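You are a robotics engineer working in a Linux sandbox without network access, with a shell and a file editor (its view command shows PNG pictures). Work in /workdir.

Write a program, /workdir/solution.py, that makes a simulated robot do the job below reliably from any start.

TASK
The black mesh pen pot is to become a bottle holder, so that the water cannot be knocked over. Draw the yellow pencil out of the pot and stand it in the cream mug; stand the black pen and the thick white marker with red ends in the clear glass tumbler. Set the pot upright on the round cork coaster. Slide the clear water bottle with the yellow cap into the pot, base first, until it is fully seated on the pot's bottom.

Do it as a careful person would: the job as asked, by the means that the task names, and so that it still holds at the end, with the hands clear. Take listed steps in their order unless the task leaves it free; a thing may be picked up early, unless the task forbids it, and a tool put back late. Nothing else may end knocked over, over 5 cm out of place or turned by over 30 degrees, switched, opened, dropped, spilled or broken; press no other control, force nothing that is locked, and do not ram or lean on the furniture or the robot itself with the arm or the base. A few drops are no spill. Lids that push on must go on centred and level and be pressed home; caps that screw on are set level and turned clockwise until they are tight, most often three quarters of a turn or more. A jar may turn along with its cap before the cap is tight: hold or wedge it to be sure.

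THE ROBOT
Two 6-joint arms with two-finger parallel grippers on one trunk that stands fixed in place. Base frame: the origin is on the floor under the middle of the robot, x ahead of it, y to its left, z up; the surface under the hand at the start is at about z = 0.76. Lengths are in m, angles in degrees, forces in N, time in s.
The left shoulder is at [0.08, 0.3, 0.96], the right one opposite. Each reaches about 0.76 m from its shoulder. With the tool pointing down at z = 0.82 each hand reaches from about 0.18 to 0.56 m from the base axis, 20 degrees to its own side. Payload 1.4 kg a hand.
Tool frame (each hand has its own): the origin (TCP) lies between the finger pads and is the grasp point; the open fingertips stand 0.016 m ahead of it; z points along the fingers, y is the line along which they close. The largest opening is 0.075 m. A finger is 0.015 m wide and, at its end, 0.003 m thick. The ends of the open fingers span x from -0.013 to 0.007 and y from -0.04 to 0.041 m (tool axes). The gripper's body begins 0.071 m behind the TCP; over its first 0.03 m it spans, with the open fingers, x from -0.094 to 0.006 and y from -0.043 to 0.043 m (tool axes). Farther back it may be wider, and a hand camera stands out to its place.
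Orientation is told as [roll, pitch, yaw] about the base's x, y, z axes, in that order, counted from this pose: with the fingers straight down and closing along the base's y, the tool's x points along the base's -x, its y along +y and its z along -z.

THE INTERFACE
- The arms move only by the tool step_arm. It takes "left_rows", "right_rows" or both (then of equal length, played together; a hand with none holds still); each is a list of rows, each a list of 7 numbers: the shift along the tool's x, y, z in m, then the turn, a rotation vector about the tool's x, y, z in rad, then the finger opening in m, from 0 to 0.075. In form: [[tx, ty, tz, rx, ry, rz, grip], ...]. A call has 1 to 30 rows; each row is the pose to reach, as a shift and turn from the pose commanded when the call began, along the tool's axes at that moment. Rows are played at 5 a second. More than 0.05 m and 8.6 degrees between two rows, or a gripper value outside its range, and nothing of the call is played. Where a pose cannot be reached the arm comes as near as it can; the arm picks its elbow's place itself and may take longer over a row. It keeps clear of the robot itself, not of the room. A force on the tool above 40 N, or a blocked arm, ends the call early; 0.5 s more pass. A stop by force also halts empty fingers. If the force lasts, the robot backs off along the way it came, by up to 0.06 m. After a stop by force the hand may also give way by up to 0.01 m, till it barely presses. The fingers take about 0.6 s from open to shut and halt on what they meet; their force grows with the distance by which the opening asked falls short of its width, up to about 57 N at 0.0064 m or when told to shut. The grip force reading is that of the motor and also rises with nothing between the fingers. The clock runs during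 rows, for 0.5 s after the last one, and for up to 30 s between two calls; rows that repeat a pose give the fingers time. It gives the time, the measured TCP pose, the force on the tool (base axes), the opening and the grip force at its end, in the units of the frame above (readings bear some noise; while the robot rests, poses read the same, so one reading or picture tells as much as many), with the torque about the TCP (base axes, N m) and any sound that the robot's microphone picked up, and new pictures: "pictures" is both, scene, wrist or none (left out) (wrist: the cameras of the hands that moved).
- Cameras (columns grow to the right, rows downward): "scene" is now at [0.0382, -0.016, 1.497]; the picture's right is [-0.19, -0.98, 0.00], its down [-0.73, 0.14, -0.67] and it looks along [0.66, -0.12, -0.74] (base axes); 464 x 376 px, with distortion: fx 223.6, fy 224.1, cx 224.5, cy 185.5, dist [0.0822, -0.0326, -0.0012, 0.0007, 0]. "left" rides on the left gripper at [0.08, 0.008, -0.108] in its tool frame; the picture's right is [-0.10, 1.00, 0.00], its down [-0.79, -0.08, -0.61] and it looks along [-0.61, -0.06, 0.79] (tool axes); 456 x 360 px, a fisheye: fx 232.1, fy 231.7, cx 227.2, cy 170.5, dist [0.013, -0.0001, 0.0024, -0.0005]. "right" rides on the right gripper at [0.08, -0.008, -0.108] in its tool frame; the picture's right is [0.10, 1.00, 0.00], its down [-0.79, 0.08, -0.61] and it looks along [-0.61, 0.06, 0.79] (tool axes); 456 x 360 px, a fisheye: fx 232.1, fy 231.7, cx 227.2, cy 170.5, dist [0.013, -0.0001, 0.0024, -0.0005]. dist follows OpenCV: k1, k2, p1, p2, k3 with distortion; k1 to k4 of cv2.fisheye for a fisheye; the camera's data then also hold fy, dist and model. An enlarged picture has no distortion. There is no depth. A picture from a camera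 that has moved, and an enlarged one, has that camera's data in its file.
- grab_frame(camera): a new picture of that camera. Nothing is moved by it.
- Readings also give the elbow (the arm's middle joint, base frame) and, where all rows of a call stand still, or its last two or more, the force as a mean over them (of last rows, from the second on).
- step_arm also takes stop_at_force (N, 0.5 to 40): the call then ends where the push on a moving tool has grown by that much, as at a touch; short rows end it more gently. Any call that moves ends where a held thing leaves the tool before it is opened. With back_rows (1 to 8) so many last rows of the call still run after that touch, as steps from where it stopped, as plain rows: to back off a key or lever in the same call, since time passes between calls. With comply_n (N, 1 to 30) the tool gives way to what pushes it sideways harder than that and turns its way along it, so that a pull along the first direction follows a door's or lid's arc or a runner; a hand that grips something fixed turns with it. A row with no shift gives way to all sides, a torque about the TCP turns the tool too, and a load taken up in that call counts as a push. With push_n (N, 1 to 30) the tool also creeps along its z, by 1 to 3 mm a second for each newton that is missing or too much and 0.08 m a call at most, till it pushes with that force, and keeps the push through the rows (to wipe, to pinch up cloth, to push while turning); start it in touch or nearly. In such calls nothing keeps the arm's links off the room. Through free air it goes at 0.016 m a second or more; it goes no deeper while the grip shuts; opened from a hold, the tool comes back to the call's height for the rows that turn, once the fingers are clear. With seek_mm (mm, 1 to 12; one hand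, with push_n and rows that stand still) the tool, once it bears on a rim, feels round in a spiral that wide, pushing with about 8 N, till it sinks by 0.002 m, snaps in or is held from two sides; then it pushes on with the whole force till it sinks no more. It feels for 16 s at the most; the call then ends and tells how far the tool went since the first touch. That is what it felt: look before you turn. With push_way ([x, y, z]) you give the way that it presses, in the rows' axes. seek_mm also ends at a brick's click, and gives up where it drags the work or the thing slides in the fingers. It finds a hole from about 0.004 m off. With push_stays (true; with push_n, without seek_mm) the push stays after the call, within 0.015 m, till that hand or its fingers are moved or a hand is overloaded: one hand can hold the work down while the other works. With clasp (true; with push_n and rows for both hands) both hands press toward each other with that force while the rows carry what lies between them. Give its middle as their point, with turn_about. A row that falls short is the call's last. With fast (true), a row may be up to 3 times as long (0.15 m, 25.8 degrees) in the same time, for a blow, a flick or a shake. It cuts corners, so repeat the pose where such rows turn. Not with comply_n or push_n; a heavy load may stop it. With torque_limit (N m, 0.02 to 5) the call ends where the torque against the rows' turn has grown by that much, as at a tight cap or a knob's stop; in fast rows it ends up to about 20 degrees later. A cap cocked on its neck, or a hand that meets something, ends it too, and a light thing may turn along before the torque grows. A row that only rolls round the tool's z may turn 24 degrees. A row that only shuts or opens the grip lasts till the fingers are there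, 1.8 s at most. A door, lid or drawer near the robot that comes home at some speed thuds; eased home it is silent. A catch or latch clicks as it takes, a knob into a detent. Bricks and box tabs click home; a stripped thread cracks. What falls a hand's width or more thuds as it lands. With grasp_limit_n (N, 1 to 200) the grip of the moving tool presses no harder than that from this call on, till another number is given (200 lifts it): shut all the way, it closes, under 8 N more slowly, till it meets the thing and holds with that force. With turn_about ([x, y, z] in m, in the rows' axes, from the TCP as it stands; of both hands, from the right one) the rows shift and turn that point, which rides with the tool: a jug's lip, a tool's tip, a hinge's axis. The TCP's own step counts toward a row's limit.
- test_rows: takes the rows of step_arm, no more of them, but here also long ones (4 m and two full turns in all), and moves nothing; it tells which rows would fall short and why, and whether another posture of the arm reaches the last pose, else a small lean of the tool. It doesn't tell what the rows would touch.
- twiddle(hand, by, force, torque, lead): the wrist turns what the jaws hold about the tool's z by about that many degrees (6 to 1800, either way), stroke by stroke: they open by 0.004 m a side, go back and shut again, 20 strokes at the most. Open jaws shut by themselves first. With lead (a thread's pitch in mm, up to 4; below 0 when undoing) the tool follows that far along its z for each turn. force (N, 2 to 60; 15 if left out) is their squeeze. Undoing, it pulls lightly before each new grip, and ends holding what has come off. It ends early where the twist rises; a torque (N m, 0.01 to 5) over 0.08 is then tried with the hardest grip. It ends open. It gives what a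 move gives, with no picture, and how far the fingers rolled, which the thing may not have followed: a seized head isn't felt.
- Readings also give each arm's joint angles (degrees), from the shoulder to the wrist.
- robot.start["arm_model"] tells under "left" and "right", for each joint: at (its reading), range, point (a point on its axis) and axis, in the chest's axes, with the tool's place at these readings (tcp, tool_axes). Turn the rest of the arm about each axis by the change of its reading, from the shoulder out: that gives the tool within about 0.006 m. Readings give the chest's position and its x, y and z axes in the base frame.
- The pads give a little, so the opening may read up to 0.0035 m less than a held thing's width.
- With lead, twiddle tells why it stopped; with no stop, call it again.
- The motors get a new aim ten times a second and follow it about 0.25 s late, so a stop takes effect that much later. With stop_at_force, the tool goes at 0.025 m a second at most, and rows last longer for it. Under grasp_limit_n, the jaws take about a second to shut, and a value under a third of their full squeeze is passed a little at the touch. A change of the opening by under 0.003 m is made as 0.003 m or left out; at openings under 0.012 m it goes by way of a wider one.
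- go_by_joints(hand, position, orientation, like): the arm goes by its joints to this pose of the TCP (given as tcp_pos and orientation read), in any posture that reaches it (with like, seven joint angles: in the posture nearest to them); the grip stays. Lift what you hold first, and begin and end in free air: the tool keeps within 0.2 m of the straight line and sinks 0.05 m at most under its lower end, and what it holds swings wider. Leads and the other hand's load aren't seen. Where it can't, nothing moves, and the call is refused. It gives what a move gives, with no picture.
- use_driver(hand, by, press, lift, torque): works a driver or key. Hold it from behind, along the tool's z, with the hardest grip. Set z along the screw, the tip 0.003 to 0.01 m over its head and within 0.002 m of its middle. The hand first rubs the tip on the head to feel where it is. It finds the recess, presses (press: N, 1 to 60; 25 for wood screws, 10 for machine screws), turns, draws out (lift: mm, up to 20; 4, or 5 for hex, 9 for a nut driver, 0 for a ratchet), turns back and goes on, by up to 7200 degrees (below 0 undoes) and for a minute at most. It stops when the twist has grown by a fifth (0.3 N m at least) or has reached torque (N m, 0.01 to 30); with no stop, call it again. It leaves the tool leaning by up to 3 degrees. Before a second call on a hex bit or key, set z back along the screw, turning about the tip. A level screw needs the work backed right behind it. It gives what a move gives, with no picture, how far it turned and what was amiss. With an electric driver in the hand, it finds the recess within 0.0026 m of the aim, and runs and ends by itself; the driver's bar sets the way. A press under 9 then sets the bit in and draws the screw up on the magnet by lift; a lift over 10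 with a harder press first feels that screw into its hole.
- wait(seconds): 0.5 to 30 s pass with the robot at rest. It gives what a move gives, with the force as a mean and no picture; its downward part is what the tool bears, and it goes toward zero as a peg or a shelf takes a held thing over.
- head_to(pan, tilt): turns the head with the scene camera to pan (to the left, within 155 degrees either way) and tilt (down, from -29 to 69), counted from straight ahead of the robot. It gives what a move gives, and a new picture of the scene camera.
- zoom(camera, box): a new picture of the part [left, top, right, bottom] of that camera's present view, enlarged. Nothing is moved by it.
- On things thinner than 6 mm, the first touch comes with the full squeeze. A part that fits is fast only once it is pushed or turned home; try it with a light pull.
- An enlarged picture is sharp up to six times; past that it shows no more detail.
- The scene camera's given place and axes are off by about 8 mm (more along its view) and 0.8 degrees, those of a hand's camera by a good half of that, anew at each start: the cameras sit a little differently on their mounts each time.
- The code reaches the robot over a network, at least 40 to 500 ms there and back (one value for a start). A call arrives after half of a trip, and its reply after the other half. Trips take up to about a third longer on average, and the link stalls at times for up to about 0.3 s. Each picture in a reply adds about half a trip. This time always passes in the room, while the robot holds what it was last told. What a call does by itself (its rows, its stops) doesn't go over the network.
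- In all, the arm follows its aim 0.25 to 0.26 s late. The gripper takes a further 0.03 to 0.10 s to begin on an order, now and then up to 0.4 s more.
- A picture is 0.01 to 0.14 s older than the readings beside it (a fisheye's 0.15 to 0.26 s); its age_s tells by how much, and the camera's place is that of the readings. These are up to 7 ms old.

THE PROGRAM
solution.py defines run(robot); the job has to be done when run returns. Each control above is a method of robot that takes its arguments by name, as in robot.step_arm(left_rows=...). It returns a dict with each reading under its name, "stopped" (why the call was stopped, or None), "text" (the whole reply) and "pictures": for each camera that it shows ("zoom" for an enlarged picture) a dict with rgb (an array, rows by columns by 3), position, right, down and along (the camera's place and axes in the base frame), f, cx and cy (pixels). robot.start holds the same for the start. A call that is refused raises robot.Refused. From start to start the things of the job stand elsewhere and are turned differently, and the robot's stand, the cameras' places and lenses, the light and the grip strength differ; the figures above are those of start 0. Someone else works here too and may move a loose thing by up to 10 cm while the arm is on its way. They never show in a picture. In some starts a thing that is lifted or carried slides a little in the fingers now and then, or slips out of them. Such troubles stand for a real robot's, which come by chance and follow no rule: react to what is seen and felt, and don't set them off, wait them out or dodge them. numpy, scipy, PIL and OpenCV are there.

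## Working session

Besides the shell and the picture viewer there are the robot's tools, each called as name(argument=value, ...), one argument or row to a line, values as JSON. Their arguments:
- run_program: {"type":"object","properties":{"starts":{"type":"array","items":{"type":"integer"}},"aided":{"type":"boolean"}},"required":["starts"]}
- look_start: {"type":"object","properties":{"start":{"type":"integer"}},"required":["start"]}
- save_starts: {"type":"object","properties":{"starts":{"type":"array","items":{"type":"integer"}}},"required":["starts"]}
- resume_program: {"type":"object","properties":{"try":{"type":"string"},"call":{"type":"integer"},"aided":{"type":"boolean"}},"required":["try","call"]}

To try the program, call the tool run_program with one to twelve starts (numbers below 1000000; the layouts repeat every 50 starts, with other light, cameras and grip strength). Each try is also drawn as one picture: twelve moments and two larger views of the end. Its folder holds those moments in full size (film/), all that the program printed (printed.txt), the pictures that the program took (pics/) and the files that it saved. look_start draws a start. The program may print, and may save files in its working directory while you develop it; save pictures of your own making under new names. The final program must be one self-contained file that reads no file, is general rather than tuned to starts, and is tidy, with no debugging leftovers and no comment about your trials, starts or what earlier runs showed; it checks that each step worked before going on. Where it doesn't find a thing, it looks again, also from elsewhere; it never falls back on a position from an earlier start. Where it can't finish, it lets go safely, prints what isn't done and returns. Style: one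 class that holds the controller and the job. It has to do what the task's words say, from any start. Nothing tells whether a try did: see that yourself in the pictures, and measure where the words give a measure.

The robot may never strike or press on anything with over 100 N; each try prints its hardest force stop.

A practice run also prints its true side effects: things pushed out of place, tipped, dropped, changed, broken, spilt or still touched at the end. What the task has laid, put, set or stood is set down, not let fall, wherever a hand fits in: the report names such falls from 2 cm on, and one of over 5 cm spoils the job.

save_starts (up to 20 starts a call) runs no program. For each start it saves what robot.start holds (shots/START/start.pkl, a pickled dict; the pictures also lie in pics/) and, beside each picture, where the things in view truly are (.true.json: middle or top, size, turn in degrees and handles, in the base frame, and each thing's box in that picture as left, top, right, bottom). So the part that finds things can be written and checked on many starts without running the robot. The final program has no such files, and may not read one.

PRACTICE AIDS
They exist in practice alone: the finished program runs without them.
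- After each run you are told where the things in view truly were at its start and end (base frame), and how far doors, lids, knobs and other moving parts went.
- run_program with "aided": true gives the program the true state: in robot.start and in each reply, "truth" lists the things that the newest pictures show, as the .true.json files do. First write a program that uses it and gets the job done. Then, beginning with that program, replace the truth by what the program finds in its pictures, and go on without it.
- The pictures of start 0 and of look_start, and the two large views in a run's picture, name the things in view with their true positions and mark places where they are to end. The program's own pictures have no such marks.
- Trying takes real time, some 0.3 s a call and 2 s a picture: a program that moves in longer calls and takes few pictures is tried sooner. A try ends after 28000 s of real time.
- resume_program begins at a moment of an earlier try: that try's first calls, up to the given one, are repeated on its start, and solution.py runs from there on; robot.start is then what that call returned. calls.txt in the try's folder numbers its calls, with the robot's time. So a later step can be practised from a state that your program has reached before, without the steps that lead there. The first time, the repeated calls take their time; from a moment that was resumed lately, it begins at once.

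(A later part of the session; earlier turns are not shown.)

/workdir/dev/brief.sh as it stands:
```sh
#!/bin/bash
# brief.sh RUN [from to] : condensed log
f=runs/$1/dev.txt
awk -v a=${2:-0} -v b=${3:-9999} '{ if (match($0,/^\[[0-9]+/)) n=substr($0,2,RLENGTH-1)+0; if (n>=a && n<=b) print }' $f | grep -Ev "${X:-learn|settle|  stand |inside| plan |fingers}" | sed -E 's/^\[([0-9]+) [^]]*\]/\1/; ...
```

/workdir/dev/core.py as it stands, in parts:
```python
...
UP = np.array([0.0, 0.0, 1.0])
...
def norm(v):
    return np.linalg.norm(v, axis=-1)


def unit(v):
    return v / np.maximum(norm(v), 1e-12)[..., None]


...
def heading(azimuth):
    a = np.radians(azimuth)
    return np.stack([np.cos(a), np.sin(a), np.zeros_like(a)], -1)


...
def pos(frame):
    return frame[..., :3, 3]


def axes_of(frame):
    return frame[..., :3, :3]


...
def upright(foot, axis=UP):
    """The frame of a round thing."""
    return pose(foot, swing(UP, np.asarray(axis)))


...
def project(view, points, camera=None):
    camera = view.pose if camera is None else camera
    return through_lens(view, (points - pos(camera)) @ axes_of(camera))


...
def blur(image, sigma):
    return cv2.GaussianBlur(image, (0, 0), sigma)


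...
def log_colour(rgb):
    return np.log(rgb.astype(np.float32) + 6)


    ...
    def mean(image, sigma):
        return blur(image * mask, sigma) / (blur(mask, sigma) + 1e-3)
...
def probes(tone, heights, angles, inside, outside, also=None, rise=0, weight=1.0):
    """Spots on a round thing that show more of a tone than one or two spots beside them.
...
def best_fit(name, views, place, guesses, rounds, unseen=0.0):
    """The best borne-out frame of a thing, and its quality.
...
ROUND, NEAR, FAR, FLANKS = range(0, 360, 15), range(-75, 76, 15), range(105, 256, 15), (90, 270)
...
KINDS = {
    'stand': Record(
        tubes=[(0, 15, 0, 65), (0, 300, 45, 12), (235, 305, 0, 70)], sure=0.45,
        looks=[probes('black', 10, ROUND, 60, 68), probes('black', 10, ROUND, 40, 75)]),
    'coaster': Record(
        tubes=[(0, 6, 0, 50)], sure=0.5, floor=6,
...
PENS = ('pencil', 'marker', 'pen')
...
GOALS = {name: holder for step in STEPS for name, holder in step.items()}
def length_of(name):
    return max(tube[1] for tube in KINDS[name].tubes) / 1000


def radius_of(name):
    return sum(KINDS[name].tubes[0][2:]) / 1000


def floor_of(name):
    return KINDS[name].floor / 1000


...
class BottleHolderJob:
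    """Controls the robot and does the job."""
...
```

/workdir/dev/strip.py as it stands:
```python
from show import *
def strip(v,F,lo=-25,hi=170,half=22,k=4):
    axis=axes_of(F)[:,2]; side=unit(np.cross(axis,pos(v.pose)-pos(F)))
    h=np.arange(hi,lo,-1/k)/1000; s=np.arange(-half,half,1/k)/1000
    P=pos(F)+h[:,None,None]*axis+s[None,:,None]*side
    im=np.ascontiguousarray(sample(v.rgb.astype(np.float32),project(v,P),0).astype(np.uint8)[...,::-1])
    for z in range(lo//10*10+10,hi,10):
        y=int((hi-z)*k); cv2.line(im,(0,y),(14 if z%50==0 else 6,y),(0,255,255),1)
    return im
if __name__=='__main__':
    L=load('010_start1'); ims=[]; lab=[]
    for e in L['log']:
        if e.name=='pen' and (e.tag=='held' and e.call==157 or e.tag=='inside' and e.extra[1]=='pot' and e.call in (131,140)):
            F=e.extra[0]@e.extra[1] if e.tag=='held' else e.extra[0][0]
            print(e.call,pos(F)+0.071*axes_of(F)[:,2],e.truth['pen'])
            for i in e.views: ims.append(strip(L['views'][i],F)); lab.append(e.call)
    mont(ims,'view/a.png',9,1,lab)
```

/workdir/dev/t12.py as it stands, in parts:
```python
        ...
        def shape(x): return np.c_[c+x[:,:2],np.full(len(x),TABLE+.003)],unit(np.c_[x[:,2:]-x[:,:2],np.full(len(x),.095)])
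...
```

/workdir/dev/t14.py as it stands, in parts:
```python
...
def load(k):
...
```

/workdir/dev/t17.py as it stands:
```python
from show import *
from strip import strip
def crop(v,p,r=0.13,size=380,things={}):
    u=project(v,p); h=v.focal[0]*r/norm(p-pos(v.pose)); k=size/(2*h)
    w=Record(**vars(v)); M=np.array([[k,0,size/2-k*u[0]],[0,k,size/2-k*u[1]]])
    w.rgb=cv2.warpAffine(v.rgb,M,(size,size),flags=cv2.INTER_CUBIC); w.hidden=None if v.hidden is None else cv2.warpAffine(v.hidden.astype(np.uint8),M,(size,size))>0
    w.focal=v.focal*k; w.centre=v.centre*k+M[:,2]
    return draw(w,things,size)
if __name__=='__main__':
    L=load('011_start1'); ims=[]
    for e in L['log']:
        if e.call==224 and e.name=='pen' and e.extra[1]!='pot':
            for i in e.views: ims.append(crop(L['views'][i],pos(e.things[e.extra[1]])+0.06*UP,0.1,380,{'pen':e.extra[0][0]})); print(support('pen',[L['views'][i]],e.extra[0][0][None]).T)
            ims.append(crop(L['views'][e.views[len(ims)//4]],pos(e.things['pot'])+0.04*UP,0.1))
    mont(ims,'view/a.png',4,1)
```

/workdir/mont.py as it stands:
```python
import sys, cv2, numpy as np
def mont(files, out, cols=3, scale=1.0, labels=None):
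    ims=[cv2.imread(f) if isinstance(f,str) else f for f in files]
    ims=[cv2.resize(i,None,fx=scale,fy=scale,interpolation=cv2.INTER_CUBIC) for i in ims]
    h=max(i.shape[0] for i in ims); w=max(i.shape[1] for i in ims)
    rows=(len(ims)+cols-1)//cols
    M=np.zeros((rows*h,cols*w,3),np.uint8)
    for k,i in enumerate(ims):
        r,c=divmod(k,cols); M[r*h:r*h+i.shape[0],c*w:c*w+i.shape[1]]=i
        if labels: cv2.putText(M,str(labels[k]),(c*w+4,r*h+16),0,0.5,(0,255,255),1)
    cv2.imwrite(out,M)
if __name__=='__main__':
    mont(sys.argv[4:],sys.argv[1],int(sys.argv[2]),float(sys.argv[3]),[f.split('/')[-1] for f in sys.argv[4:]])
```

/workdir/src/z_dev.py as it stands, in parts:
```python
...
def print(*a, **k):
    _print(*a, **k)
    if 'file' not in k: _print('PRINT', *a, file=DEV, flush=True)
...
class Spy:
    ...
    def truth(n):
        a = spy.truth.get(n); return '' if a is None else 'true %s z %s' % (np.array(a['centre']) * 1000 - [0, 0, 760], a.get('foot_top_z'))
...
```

```bash
cd /workdir; X="learn|  stand |inside.* q 0.[0-7]|inside pencil|STOCK" dev/brief.sh 013_start2 36 220
```

```text
37 inside marker pot [509.8 69.3 4.8] tilt 2 q 1.87 3
37 inside pen pot [501.6 77.4 3.6] tilt 6 q 1.02 3
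37 plan pencil left cost 2.0 [481.4 115. 905.3] az -53 dip 44
37 plan pencil right cost 100003.0 [482.5 109.6 905.8] az 75 dip 35
37 PICK pencil left
39 fingers left 0.03 gap 0.0302
40 settle [-1.3 2. -1.3 0.2 0.5 0.4] lead [0. 0. 0. 0. 0. 0.]
45 inside marker pot [512.5 73. 4.4] tilt 1 q 1.85 3
45 inside pen pot [501.9 77.9 4.6] tilt 7 q 1.55 3
45 plan pencil left cost 1.9 [481.1 114.7 905.1] az -53 dip 44
46 settle [ 0.4 -0.1 0.9 -0.1 -0.2 -0.2] lead [0. 0. 0. 0. 0. 0.]
47 settle [ 0.1 0.6 0.9 -0. -0.2 -0.1] lead [0. 0. 0. 0. 0. 0.]
48 fingers left 0.0 gap 0.0062
49 settle [ 0.5 -0. -3.7 0. 0.2 -0. ] lead [0. 0. 0. 0. 0. 0.]
49 LIFTED gap 0.0062
50 plan place ('left', 'mug') [615.6 277.2 915.1] az -29 dip 50
51 settle [-1.4 -0.8 1.9 -0.2 -0.2 -0. ] lead [0. 0. 0. 0. 0. 0.]
56 held pencil q 3.55 change [ 8.1 0.2 8.3 -0.2 0.2 0. ] [633.4 288.9 112.2] tilt 9
56 centre [623.6 279.5 197.2] true [630. 270. 210.] z [0.885, 1.056]
56 plan place ('left', 'mug') [614.4 275.4 926.4] az -22 dip 49
60 settle [ 0.2 -0.4 0.3 0.1 -0.3 0.1] lead [-0.2 -0.3 6.9 0.1 -0.8 -0.1]
63 settle [-0.6 -0.2 0.8 -0.2 -0.1 0. ] lead [ 0.6 -1.3 5.9 -0.2 -0.7 -0.2]
68 held pencil q 2.82 change [-5.7 0.9 -1.9 -0.3 -1.8 0.3] [635.8 290.8 30.7] tilt 10
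68 centre [623.6 282.2 115.4] true [630. 274. 123.] z [0.798, 0.969]
70 fingers left 0.03 gap 0.0302
71 SET DOWN
83 inside marker pot [513.6 75.8 4.5] tilt 1 q 1.95 3
83 inside pen pot [496.5 80.3 3.4] tilt 4 q 1.02 3
83 plan pen left cost 3.6 [483.1 86.1 883.8] az -24 dip 38
83 plan pen right cost 9.6 [482.8 85.2 883.8] az -16 dip 18
83 plan marker left cost 3.6 [509.3 75.7 883.5] az -23 dip 42
83 plan marker right cost 9.1 [509.2 75.3 883.5] az -16 dip 21
83 PICK pen left
85 fingers left 0.024 gap 0.0252
87 settle [ 0.1 -0.3 0.3 -0. -0.2 0.3] lead [ 1.7 -1.3 2.4 -0.3 -0.6 0.1]
92 inside marker pot [513. 73.5 4.8] tilt 1 q 1.82 3
92 inside pen pot [497.5 81.9 2.8] tilt 4 q 0.96 3
92 plan pen left cost 3.6 [484. 87.7 883.1] az -24 dip 38
95 settle [ 0.1 0.4 -1.2 0.1 0. 0. ] lead [-0.7 -0.1 0.5 0. -0.1 -0.1]
97 settle [ 0.2 -0.4 -0.1 -0.1 -0.2 0. ] lead [ 1.1 -0.9 1.2 -0.2 -0.5 -0.1]
98 fingers left 0.0 gap 0.0
99 fingers left 0.024 gap 0.0241
PRINT Setback: the fingers missed the pen.
112 inside marker pot [514.6 75.1 4.3] tilt 1 q 1.85 3
112 plan pen left cost 9.0 [489.9 60. 883.2] az 37 dip 40
112 plan pen right cost 6.7 [489.9 60. 883.2] az 34 dip 20
112 plan marker left cost 6.4 [509.9 73.1 883.2] az 39 dip 41
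112 plan marker right cost 4.4 [509.9 73.1 883.2] az 40 dip 21
112 PICK marker right
114 fingers right 0.031 gap 0.0311
115 settle [ 0.1 -0.5 -0.7 -0. 0.3 0.1] lead [0. 0. 0. 0. 0. 0.]
120 inside marker pot [515.8 74.6 4.2] tilt 1 q 1.77 3
120 inside pen pot [486.3 86.9 2. ] tilt 20 q 1.00 3
120 plan marker right cost 13.9 [513.2 71.8 883.1] az 80 dip 22
121 settle [ 0.8 0.4 0.6 -0. -0.2 -0.3] lead [0. 0. 0. 0. 0. 0.]
126 inside marker pot [517.9 74.7 4.1] tilt 2 q 1.92 3
126 inside pen pot [495. 90.2 2.9] tilt 12 q 1.21 3
126 plan marker right cost 11.8 [510.7 73.2 883. ] az 39 dip 20
127 settle [ 0.3 -0. -0.7 -0.2 0.2 0.2] lead [0. 0. 0. 0. 0. 0.]
132 inside marker pot [517.4 73.8 3.2] tilt 2 q 1.76 3
132 inside pen pot [486.5 89.1 2.5] tilt 21 q 0.99 3
132 plan marker right cost 14.2 [513.5 71.5 882.1] az 79 dip 22
133 settle [-0.1 0.1 0.5 -0. -0.2 -0.3] lead [0. 0. 0. 0. 0. 0.]
138 inside marker pot [516. 74.6 2.5] tilt 1 q 1.87 3
138 inside pen pot [493.1 85.6 3. ] tilt 10 q 1.04 3
138 plan marker right cost 11.8 [510.7 72.9 881.4] az 40 dip 21
139 settle [ 0.4 -0.3 0.5 0. 0. 0.1] lead [0. 0. 0. 0. 0. 0.]
144 inside marker pot [517.1 74.5 4.7] tilt 2 q 1.75 3
144 inside pen pot [495. 73.8 3.3] tilt 10 q 1.07 3
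144 plan marker right cost 11.2 [512.5 72.5 883.6] az 63 dip 22
PRINT Setback: the marker does not stay in place.
156 inside marker pot [514.9 74.7 4.4] tilt 1 q 1.85 3
156 plan pen left cost 10.6 [492.3 58.8 883.3] az 37 dip 41
156 plan pen right cost 6.8 [492.9 58. 883.2] az 42 dip 20
156 plan marker left cost 7.1 [510.4 73.2 883.4] az 39 dip 41
156 plan marker right cost 4.8 [510.7 72.9 883.4] az 48 dip 21
156 PICK marker right
158 fingers right 0.031 gap 0.0311
159 settle [-0.3 -1.4 -2.9 -0.1 0.6 0.1] lead [0. 0. 0. 0. 0. 0.]
164 inside marker pot [517.2 73.6 3.8] tilt 2 q 1.94 3
164 inside pen pot [487.2 81.4 2.5] tilt 13 q 0.92 3
164 plan marker right cost 9.5 [511.3 73.3 882.7] az 63 dip 22
166 settle [-0.2 -0.5 -1.1 -0.2 0.3 0.1] lead [ 0.6 0.7 1.1 0.2 -0.3 -0.1]
167 settle [ 0.1 -0.4 -0.2 -0. 0.1 0.3] lead [ 0.6 0.7 1.1 0.2 -0.3 -0.1]
168 fingers right 0.0 gap 0.016
 TRUE move pen [21. 15. -9.] tilt 82 call 169
170 settle [ 0.2 0.2 -0.8 -0.1 0.1 0.1] lead [-0.7 1.1 6.5 0.3 -0.7 0.2]
170 LIFTED gap 0.0157
171 plan place ('right', 'tumbler') [661.2 85.6 895.3] az 40 dip 13
173 settle [-0.4 -0.6 -2.6 0. 0.2 0.1] lead [ 0.2 -0.8 -5.6 -0.1 0.1 -0.1]
178 held marker q 1.92 change [-0.8 2.2 -1.5 -0.1 1. 0.2] [669.2 100.5 116.4] tilt 8
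178 centre [663.1 93.6 183.3] true [668. 84. 182.] z [0.873, 1.011]
178 plan place ('right', 'tumbler') [661.4 84.2 893.9] az 40 dip 12
183 settle [ 0.5 0.6 -3.6 0. -0. 0. ] lead [ 0.1 0.5 4. 0.3 -0.7 0. ]
185 settle [ 0.2 -0.3 1. 0.1 -0.1 0. ] lead [ 0.6 0.1 1.2 0.2 -0.5 0. ]
190 held marker q 1.89 change [-0.6 -0.1 0.1 0.1 0.1 -0.1] [677.6 100.9 31.1] tilt 9
190 centre [669.9 93.5 97.8] true [674. 83. 96.] z [0.788, 0.925]
192 fingers right 0.031 gap 0.0308
193 SET DOWN
205 inside marker tumbler [681. 102. 15.] tilt 16 q 1.87 3
205 inside pen pot [483.5 89. 4.6] tilt 31 q 0.99 3
205 plan pen left cost 29.6 [537.3 74.8 872.2] az -31 dip 62
205 plan pen right cost 1054.6 [536.7 71. 872. ] az 15 dip 39
205 PICK pen left
207 fingers left 0.024 gap 0.0241
208 settle [ 0.5 0.4 0.5 -0.2 -0.3 -0.1] lead [ 0. -0. 0. -0. -0. -0.]
213 inside pen pot [480.8 90.8 2.2] tilt 31 q 1.14 3
213 plan pen left cost 1033.1 [535. 75.1 869.5] az -30 dip 63
PRINT Setback: there is no room to take the pen.
213 END
```

```bash
cd /workdir; cat > dev/t20.py <<'E'
from t17 import *
L=load(sys.argv[1]); ims=[]; lab=[]
for c in map(int,sys.argv[3:]):
  for e in L['log']:
    if e.call==c and e.name==sys.argv[2] and e.tag=='inside' and e.extra[1]=='pot':
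        print(c,e.truth[e.name]['centre'],e.truth['pot']['centre'],pos(e.things['pot']))
        for i in e.views: ims.append(crop(L['views'][i],pos(e.things['pot'])+0.075*UP,0.085,330,{e.name:e.extra[0][0]})); lab.append(c)
mont(ims,'view/a.png',6,1,lab)
E
python3 dev/t20.py 013_start2 pen 83 92 120 126 205 213
```

```text
83 [0.495, 0.072, 0.835] [0.521, 0.083, 0.809] [0.52 0.09 0.76]
92 [0.495, 0.072, 0.835] [0.521, 0.083, 0.809] [0.51 0.09 0.76]
120 [0.503, 0.063, 0.834] [0.521, 0.083, 0.809] [0.52 0.09 0.76]
126 [0.503, 0.063, 0.834] [0.521, 0.083, 0.809] [0.52 0.09 0.76]
205 [0.524, 0.079, 0.823] [0.521, 0.083, 0.809] [0.51 0.09 0.76]
213 [0.524, 0.079, 0.823] [0.521, 0.083, 0.809] [0.51 0.09 0.76]
```

View /workdir/view/a.png

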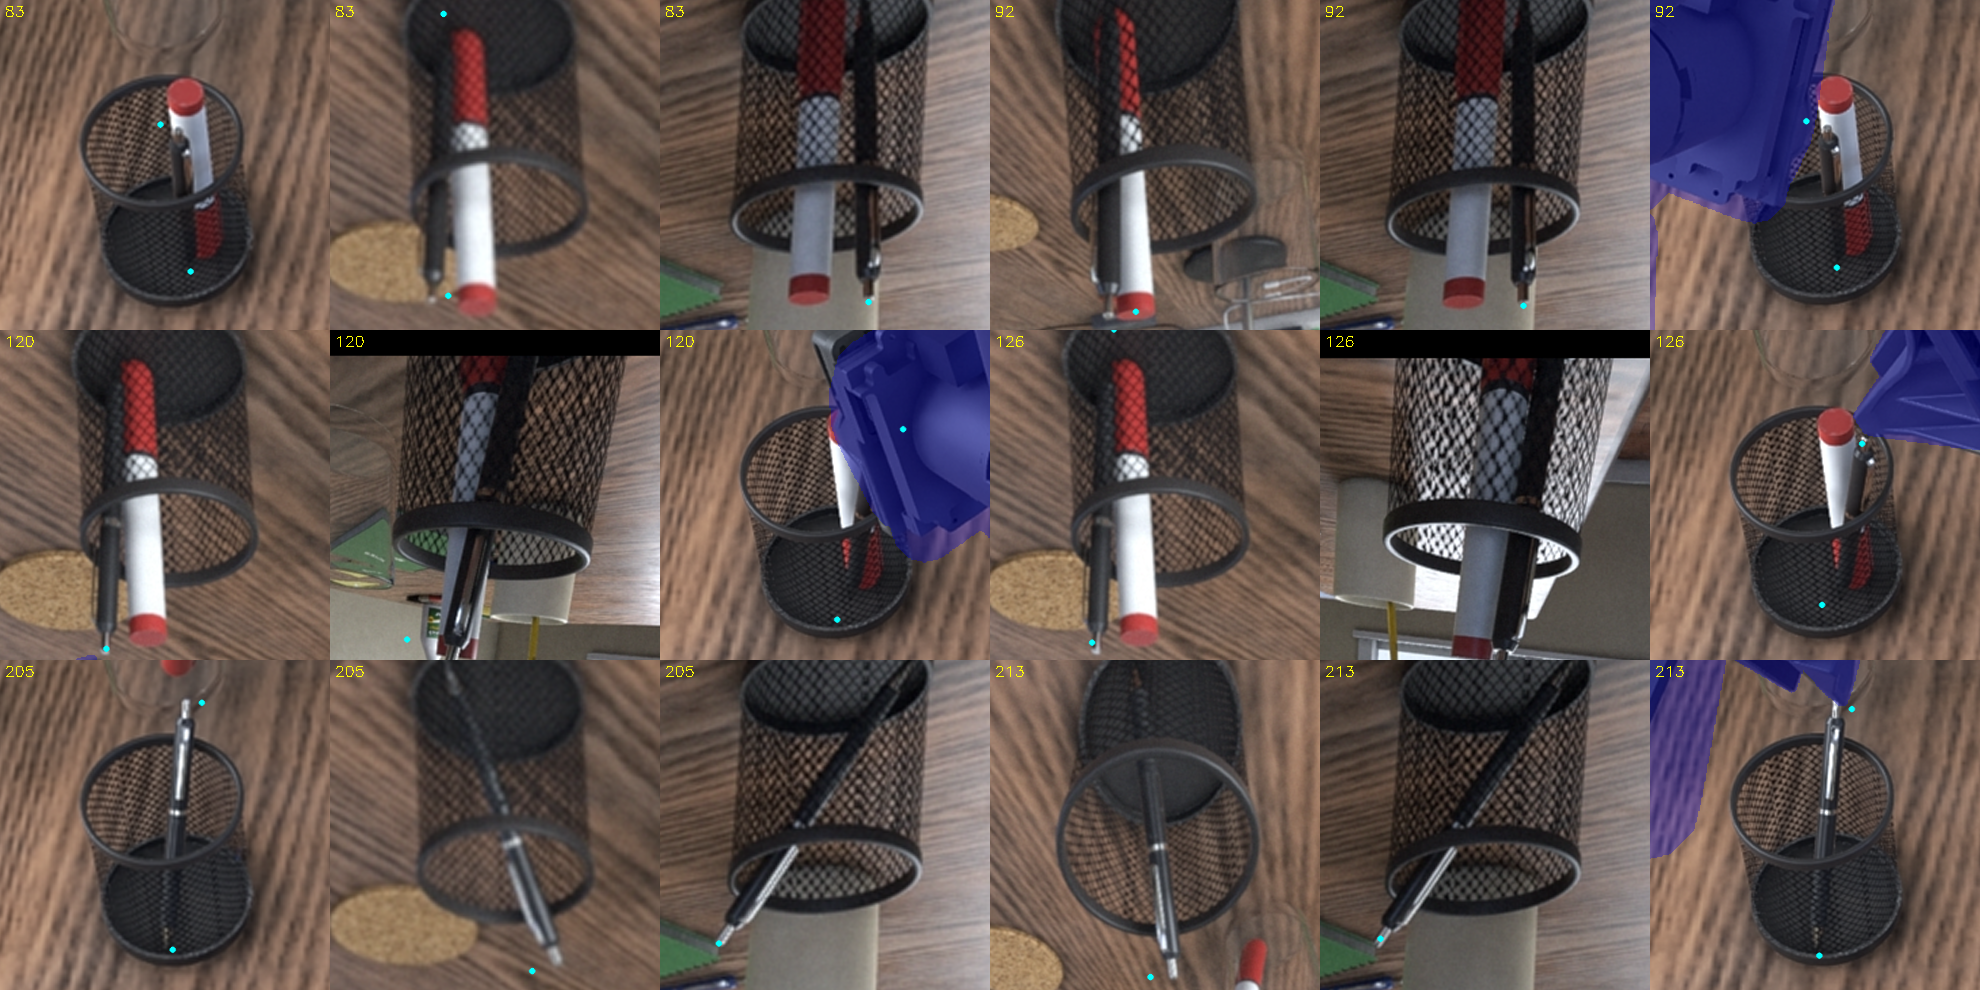

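```bash
cd /workdir; cat > dev/penset.py <<'E'
# collect (views, things, true frame) for pens in holders
from show import *
import glob,os
def true_frame(e,name,holder):
    t=e.truth[name]; h=e.truth[holder]; hc=np.array(h['centre'])
    if holder=='mug': hc=hc-0.019*heading(h['yaw'])
    c=np.array(t['centre']); 
    if norm((c-hc)[:2])>0.06: return None
    L=length_of(name); rim=pos(e.things[holder])[2]+length_of(holder); room=KINDS[holder].bore/1000-radius_of(name)+0.0005; best=None
    zt=t['foot_top_z']
    for a in (t['yaw'],t['yaw']+180):
        for tl in np.arange(0,42,0.25):
            ax=np.sin(np.radians(tl))*heading(a)+np.cos(np.radians(tl))*UP
            r=norm((c+ax*(rim-c[2])/ax[2]-hc)[:2]); f=norm((c-ax*L/2-hc)[:2])
            ext=L*ax[2]+radius_of(name)*np.sin(np.radians(tl))
            err=(abs(r-room+radius_of(name)*(1/ax[2]-1))/0.001)**2*(name!='marker' or holder!='pot')+((ext-(zt[1]-zt[0]))/0.002)**2+(max(f-room-0.006,0)/0.001)**2+(name=='marker' and holder=='pot')*tl
            if best is None or err<best[0]: best=(err,ax)
    off=(pos(e.things[holder])-hc)*[1,1,0]
    return upright(c+off-best[1]*L/2,best[1])
if __name__=='__main__':
  D=[]
  for run in sys.argv[1:]:
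    L=load(run); seen=set()
    for e in L['log']:
        if e.tag!='inside': continue
        holder=e.extra[1]
        if holder not in ('pot',GOALS[e.name]) or e.name not in e.truth or holder not in e.truth: continue
        F=true_frame(e,e.name,holder)
        key=(e.name,holder,None if F is None else tuple(np.round(e.truth[e.name]['centre'],3)),tuple(tuple(np.round(pos(L['views'][i].pose)/0.03)) for i in e.views))
        if key in seen: continue
        seen.add(key)
        D.append(Record(run=run,call=e.call,name=e.name,holder=holder,true=F,things=e.things,views=[L['views'][i] for i in e.views]))
  # crop the big mosaics to save memory
  for d in D:
    for i,v in enumerate(d.views):
        u=project(v,pos(d.things[d.holder])+0.08*UP); h=int(v.focal[0]*0.15/norm(pos(d.things[d.holder])+0.08*UP-pos(v.pose)))
        x0,y0=np.clip(u-h,0,np.array(v.rgb.shape[1::-1])-8).astype(int); x1,y1=np.maximum(u+h,[x0+8,y0+8]).astype(int)
        d.views[i]=Record(**{**vars(v),'rgb':v.rgb[y0:y1,x0:x1].copy(),'hidden':v.hidden[y0:y1,x0:x1].copy(),'centre':v.centre-[x0,y0]})
  pickle.dump(D,open('dev/pens.pkl','wb')); print(len(D),[sum(d.name==n and d.true is not None for d in D) for n in PENS],sum(d.true is None for d in D))
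E
python3 dev/penset.py 010_start1 011_start{0,1,2,3} 013_start2
cat > dev/t21.py <<'E'
from strip import *
D=pickle.load(open('dev/pens.pkl','rb')); rng=np.random.default_rng(int(sys.argv[2]))
S=[d for d in D if d.name==sys.argv[1] and d.true is not None]; ims=[]; lab=[]
for i in rng.choice(len(S),int(sys.argv[3]),replace=False):
    for v in S[i].views: ims.append(strip(v,S[i].true,-10,180,14,2.5)); lab.append(S[i].run[-1])
mont(ims,'view/a.png',27,1,lab)
E
python3 dev/t21.py pen 0 18
```

```text
165 [26, 45, 43] 51
```

View /workdir/view/a.png

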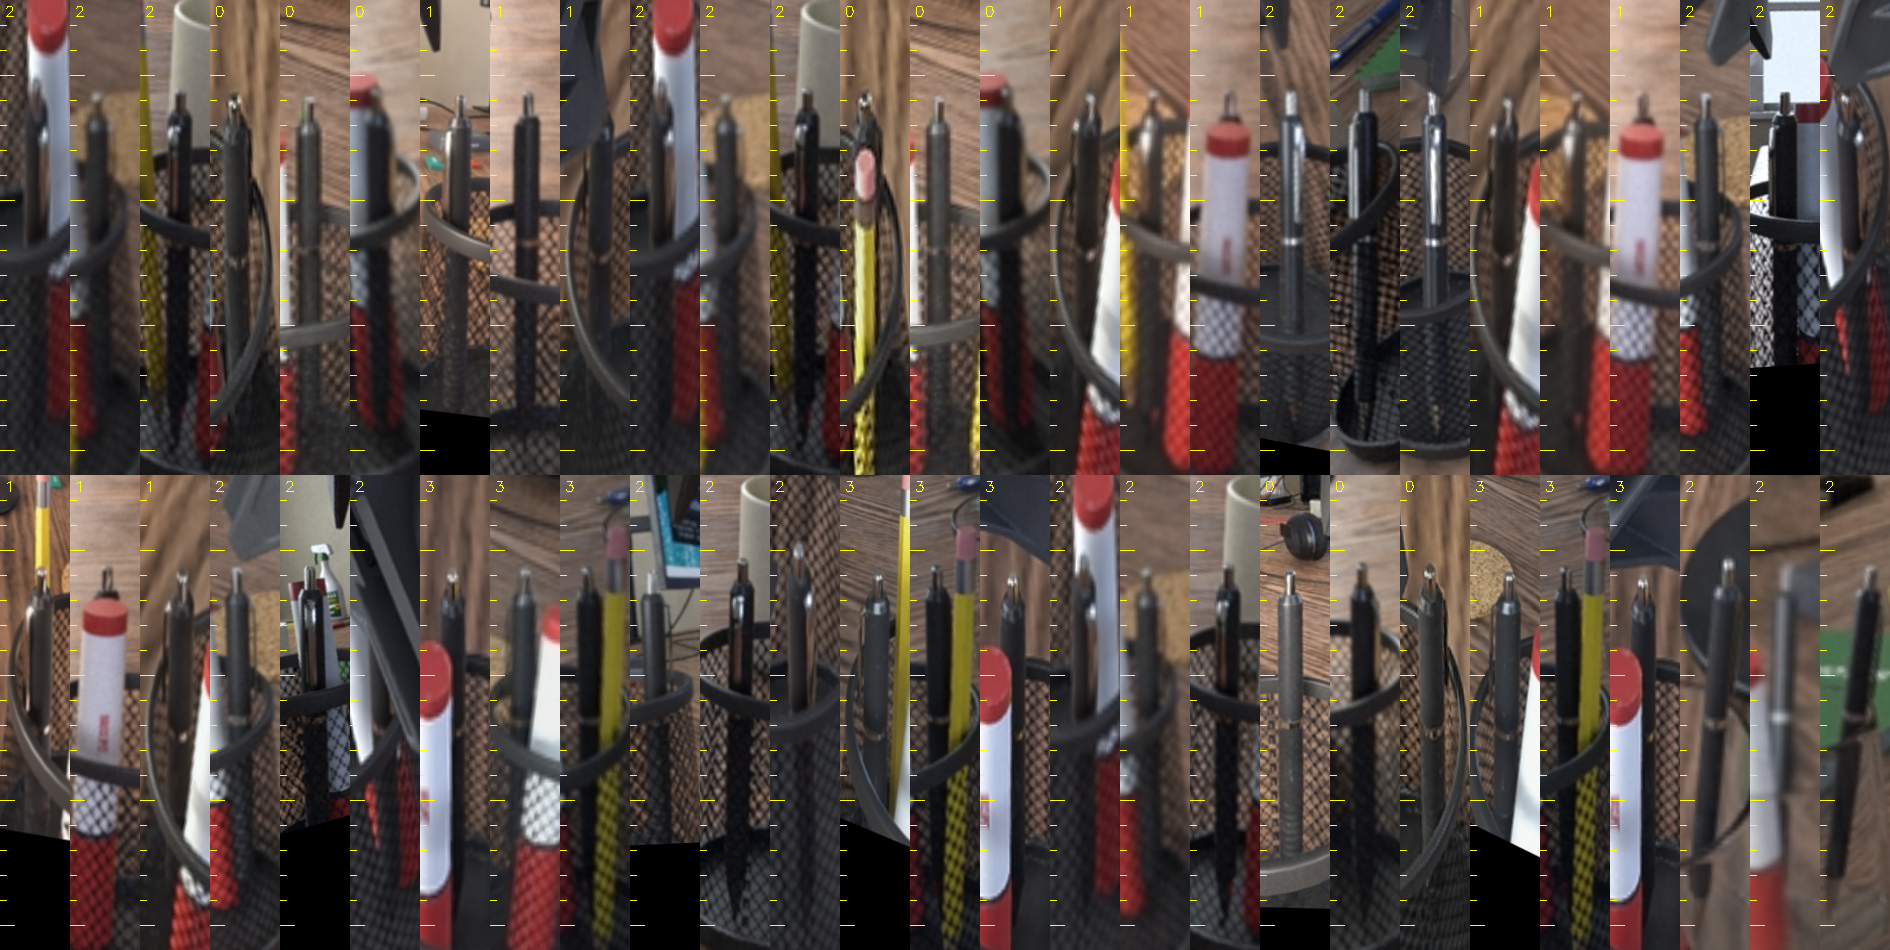

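```bash
cd /workdir; cat > dev/t22.py <<'E'
import core
from show import *
D=pickle.load(open('dev/pens.pkl','rb')); st=pickle.load(open('shots/0/start.pkl','rb')); job=BottleHolderJob(Record(start=st))
def chans(v,mm,dist):
    tone=log_colour(blur(v.rgb.astype(np.float32),max(0.5,mm/1000*v.focal[0]/dist)))
    return tone.mean(2),tone[...,0]-tone[...,1],tone[...,1]-tone[...,2]
def inside(name,holder,F,views,lean=0.0):
    floor = pos(F) + floor_of(holder) * UP
    depth, room = length_of(holder) - floor_of(holder), KINDS[holder].bore / 1000 - radius_of(name)
    def place(g):
        foot, rim = g[:, :3], np.c_[g[:, 3:], np.full(len(g), depth)]
        pen = (100 * np.maximum(norm(foot[:, :2]) - room - 0.004, 0) + 0.05 * (foot[:, 2] / 0.002) ** 2 + 100 * np.maximum(norm(rim[:, :2]) - room - 0.003, 0))
        return upright(floor + foot, unit(rim - foot)), pen+lean*np.clip((room-0.003-norm(rim[:,:2]))/0.005,0,1)
    g = np.random.default_rng(0).uniform(-1, 1, (20000, 5)) * [room, room, 0.002, room, room] * 1.05
    return best_fit(name, views, place, g[place(g)[1] < 0.05+lean], 10)
def test(tag,name,tonef,looks,lean=0.0,verbose=False):
    K=KINDS[name]; K.looks=looks; E=[];Q=[];FQ=[];A=[]; h=length_of(name)-0.021
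    for d in D:
        if d.name!=name: continue
        V=[]
        for v in d.views:
            w=Record(**vars(v)); dist=norm(pos(d.things[d.holder])+0.1*UP-pos(v.pose)); w.tones={k:np.where(v.hidden,np.nan,t) for k,t in tonef(w,dist).items()}; V.append(w)
        f=inside(name,d.holder,d.things[d.holder],V,lean)
        if d.true is None: FQ.append(f.quality*K.sure)
        else:
            E.append(1000*norm(((f.frame-d.true)@[0,0,h,1])[:2])); Q.append(f.quality*K.sure); A.append(np.degrees(np.arccos(min(1,axes_of(f.frame)[:,2]@axes_of(d.true)[:,2]))))
            if verbose and E[-1]>3: print('  ',d.run,d.call,d.holder,'%.1f %.2f'%(E[-1],Q[-1]))
    print(tag,'err med %.1f p90 %.1f max %.1f n>3 %d | ang %.1f p90 %.1f | q min %.2f p10 %.2f med %.2f false max %.2f'%(np.median(E),np.percentile(E,90),max(E),sum(np.array(E)>3),np.median(A),np.percentile(A,90),min(Q),np.percentile(Q,10),np.median(Q),max(FQ)),flush=True)
def black(wl,wc,mm):
    def f(v,dist):
        l,w,y=chans(v,mm,dist); return dict(black=-(wl*l+wc*(np.abs(w)+np.abs(y))))
    return f
def L(ri,ro,both,wlow=2.5,whigh=2.5):
    also=-ro if both else None
    return [probes('black', range(20, 95, 6), FLANKS, ri, ro, also, weight=wlow),probes('black', range(98, 132, 4), FLANKS, ri, ro, also, weight=whigh),
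            probes('black', 129, FLANKS, 3, 3, rise=8, weight=0.3),probes('black', (19, 23), FLANKS, 2, 2, rise=-10, weight=0.5)]
if __name__=='__main__':
    C=[('base',black(1.67,1.67,0),L(2.5,7.5,1),0),('blur.8',black(1.67,1.67,.8),L(2.5,7.5,1),0),('chroma',black(1.2,3,.8),L(2.5,7.5,1),0),('chroma2',black(2,5,.8),L(2.5,7.5,1),0),
       ('r3.3',black(2,5,.8),L(3.3,7,1),0),('single',black(2,5,.8),L(3.3,7,0),0),('lean',black(2,5,.8),L(3.3,7,1),0.15),('light',black(3,3,.8),L(3.3,7,1),0.15)]
    for t,f,l,lean in C[int(sys.argv[1])::2]: test(t,'pen',f,l,lean)
E
python3 dev/t22.py 0 & python3 dev/t22.py 1; wait
```

```text
base err med 4.1 p90 7.3 max 10.1 n>3 36 | ang 2.6 p90 10.7 | q min 0.34 p10 0.38 med 0.58 false max 0.22
blur.8 err med 3.8 p90 7.3 max 9.4 n>3 34 | ang 3.3 p90 11.6 | q min 0.30 p10 0.37 med 0.55 false max 0.22
chroma err med 3.7 p90 6.2 max 11.2 n>3 29 | ang 2.1 p90 9.5 | q min 0.19 p10 0.39 med 0.53 false max 0.18
chroma2 err med 3.7 p90 6.5 max 31.4 n>3 31 | ang 2.1 p90 9.3 | q min 0.32 p10 0.49 med 0.65 false max 0.27
r3.3 err med 4.2 p90 5.9 max 11.2 n>3 32 | ang 2.1 p90 7.8 | q min 0.24 p10 0.39 med 0.57 false max 0.22
single err med 4.3 p90 6.2 max 45.6 n>3 32 | ang 2.5 p90 7.7 | q min 0.47 p10 0.62 med 0.73 false max 0.39
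lean err med 3.8 p90 5.7 max 11.1 n>3 32 | ang 2.0 p90 7.9 | q min 0.24 p10 0.39 med 0.57 false max 0.20
light err med 4.0 p90 8.0 max 10.7 n>3 35 | ang 2.4 p90 10.3 | q min 0.35 p10 0.40 med 0.63 false max 0.28
```

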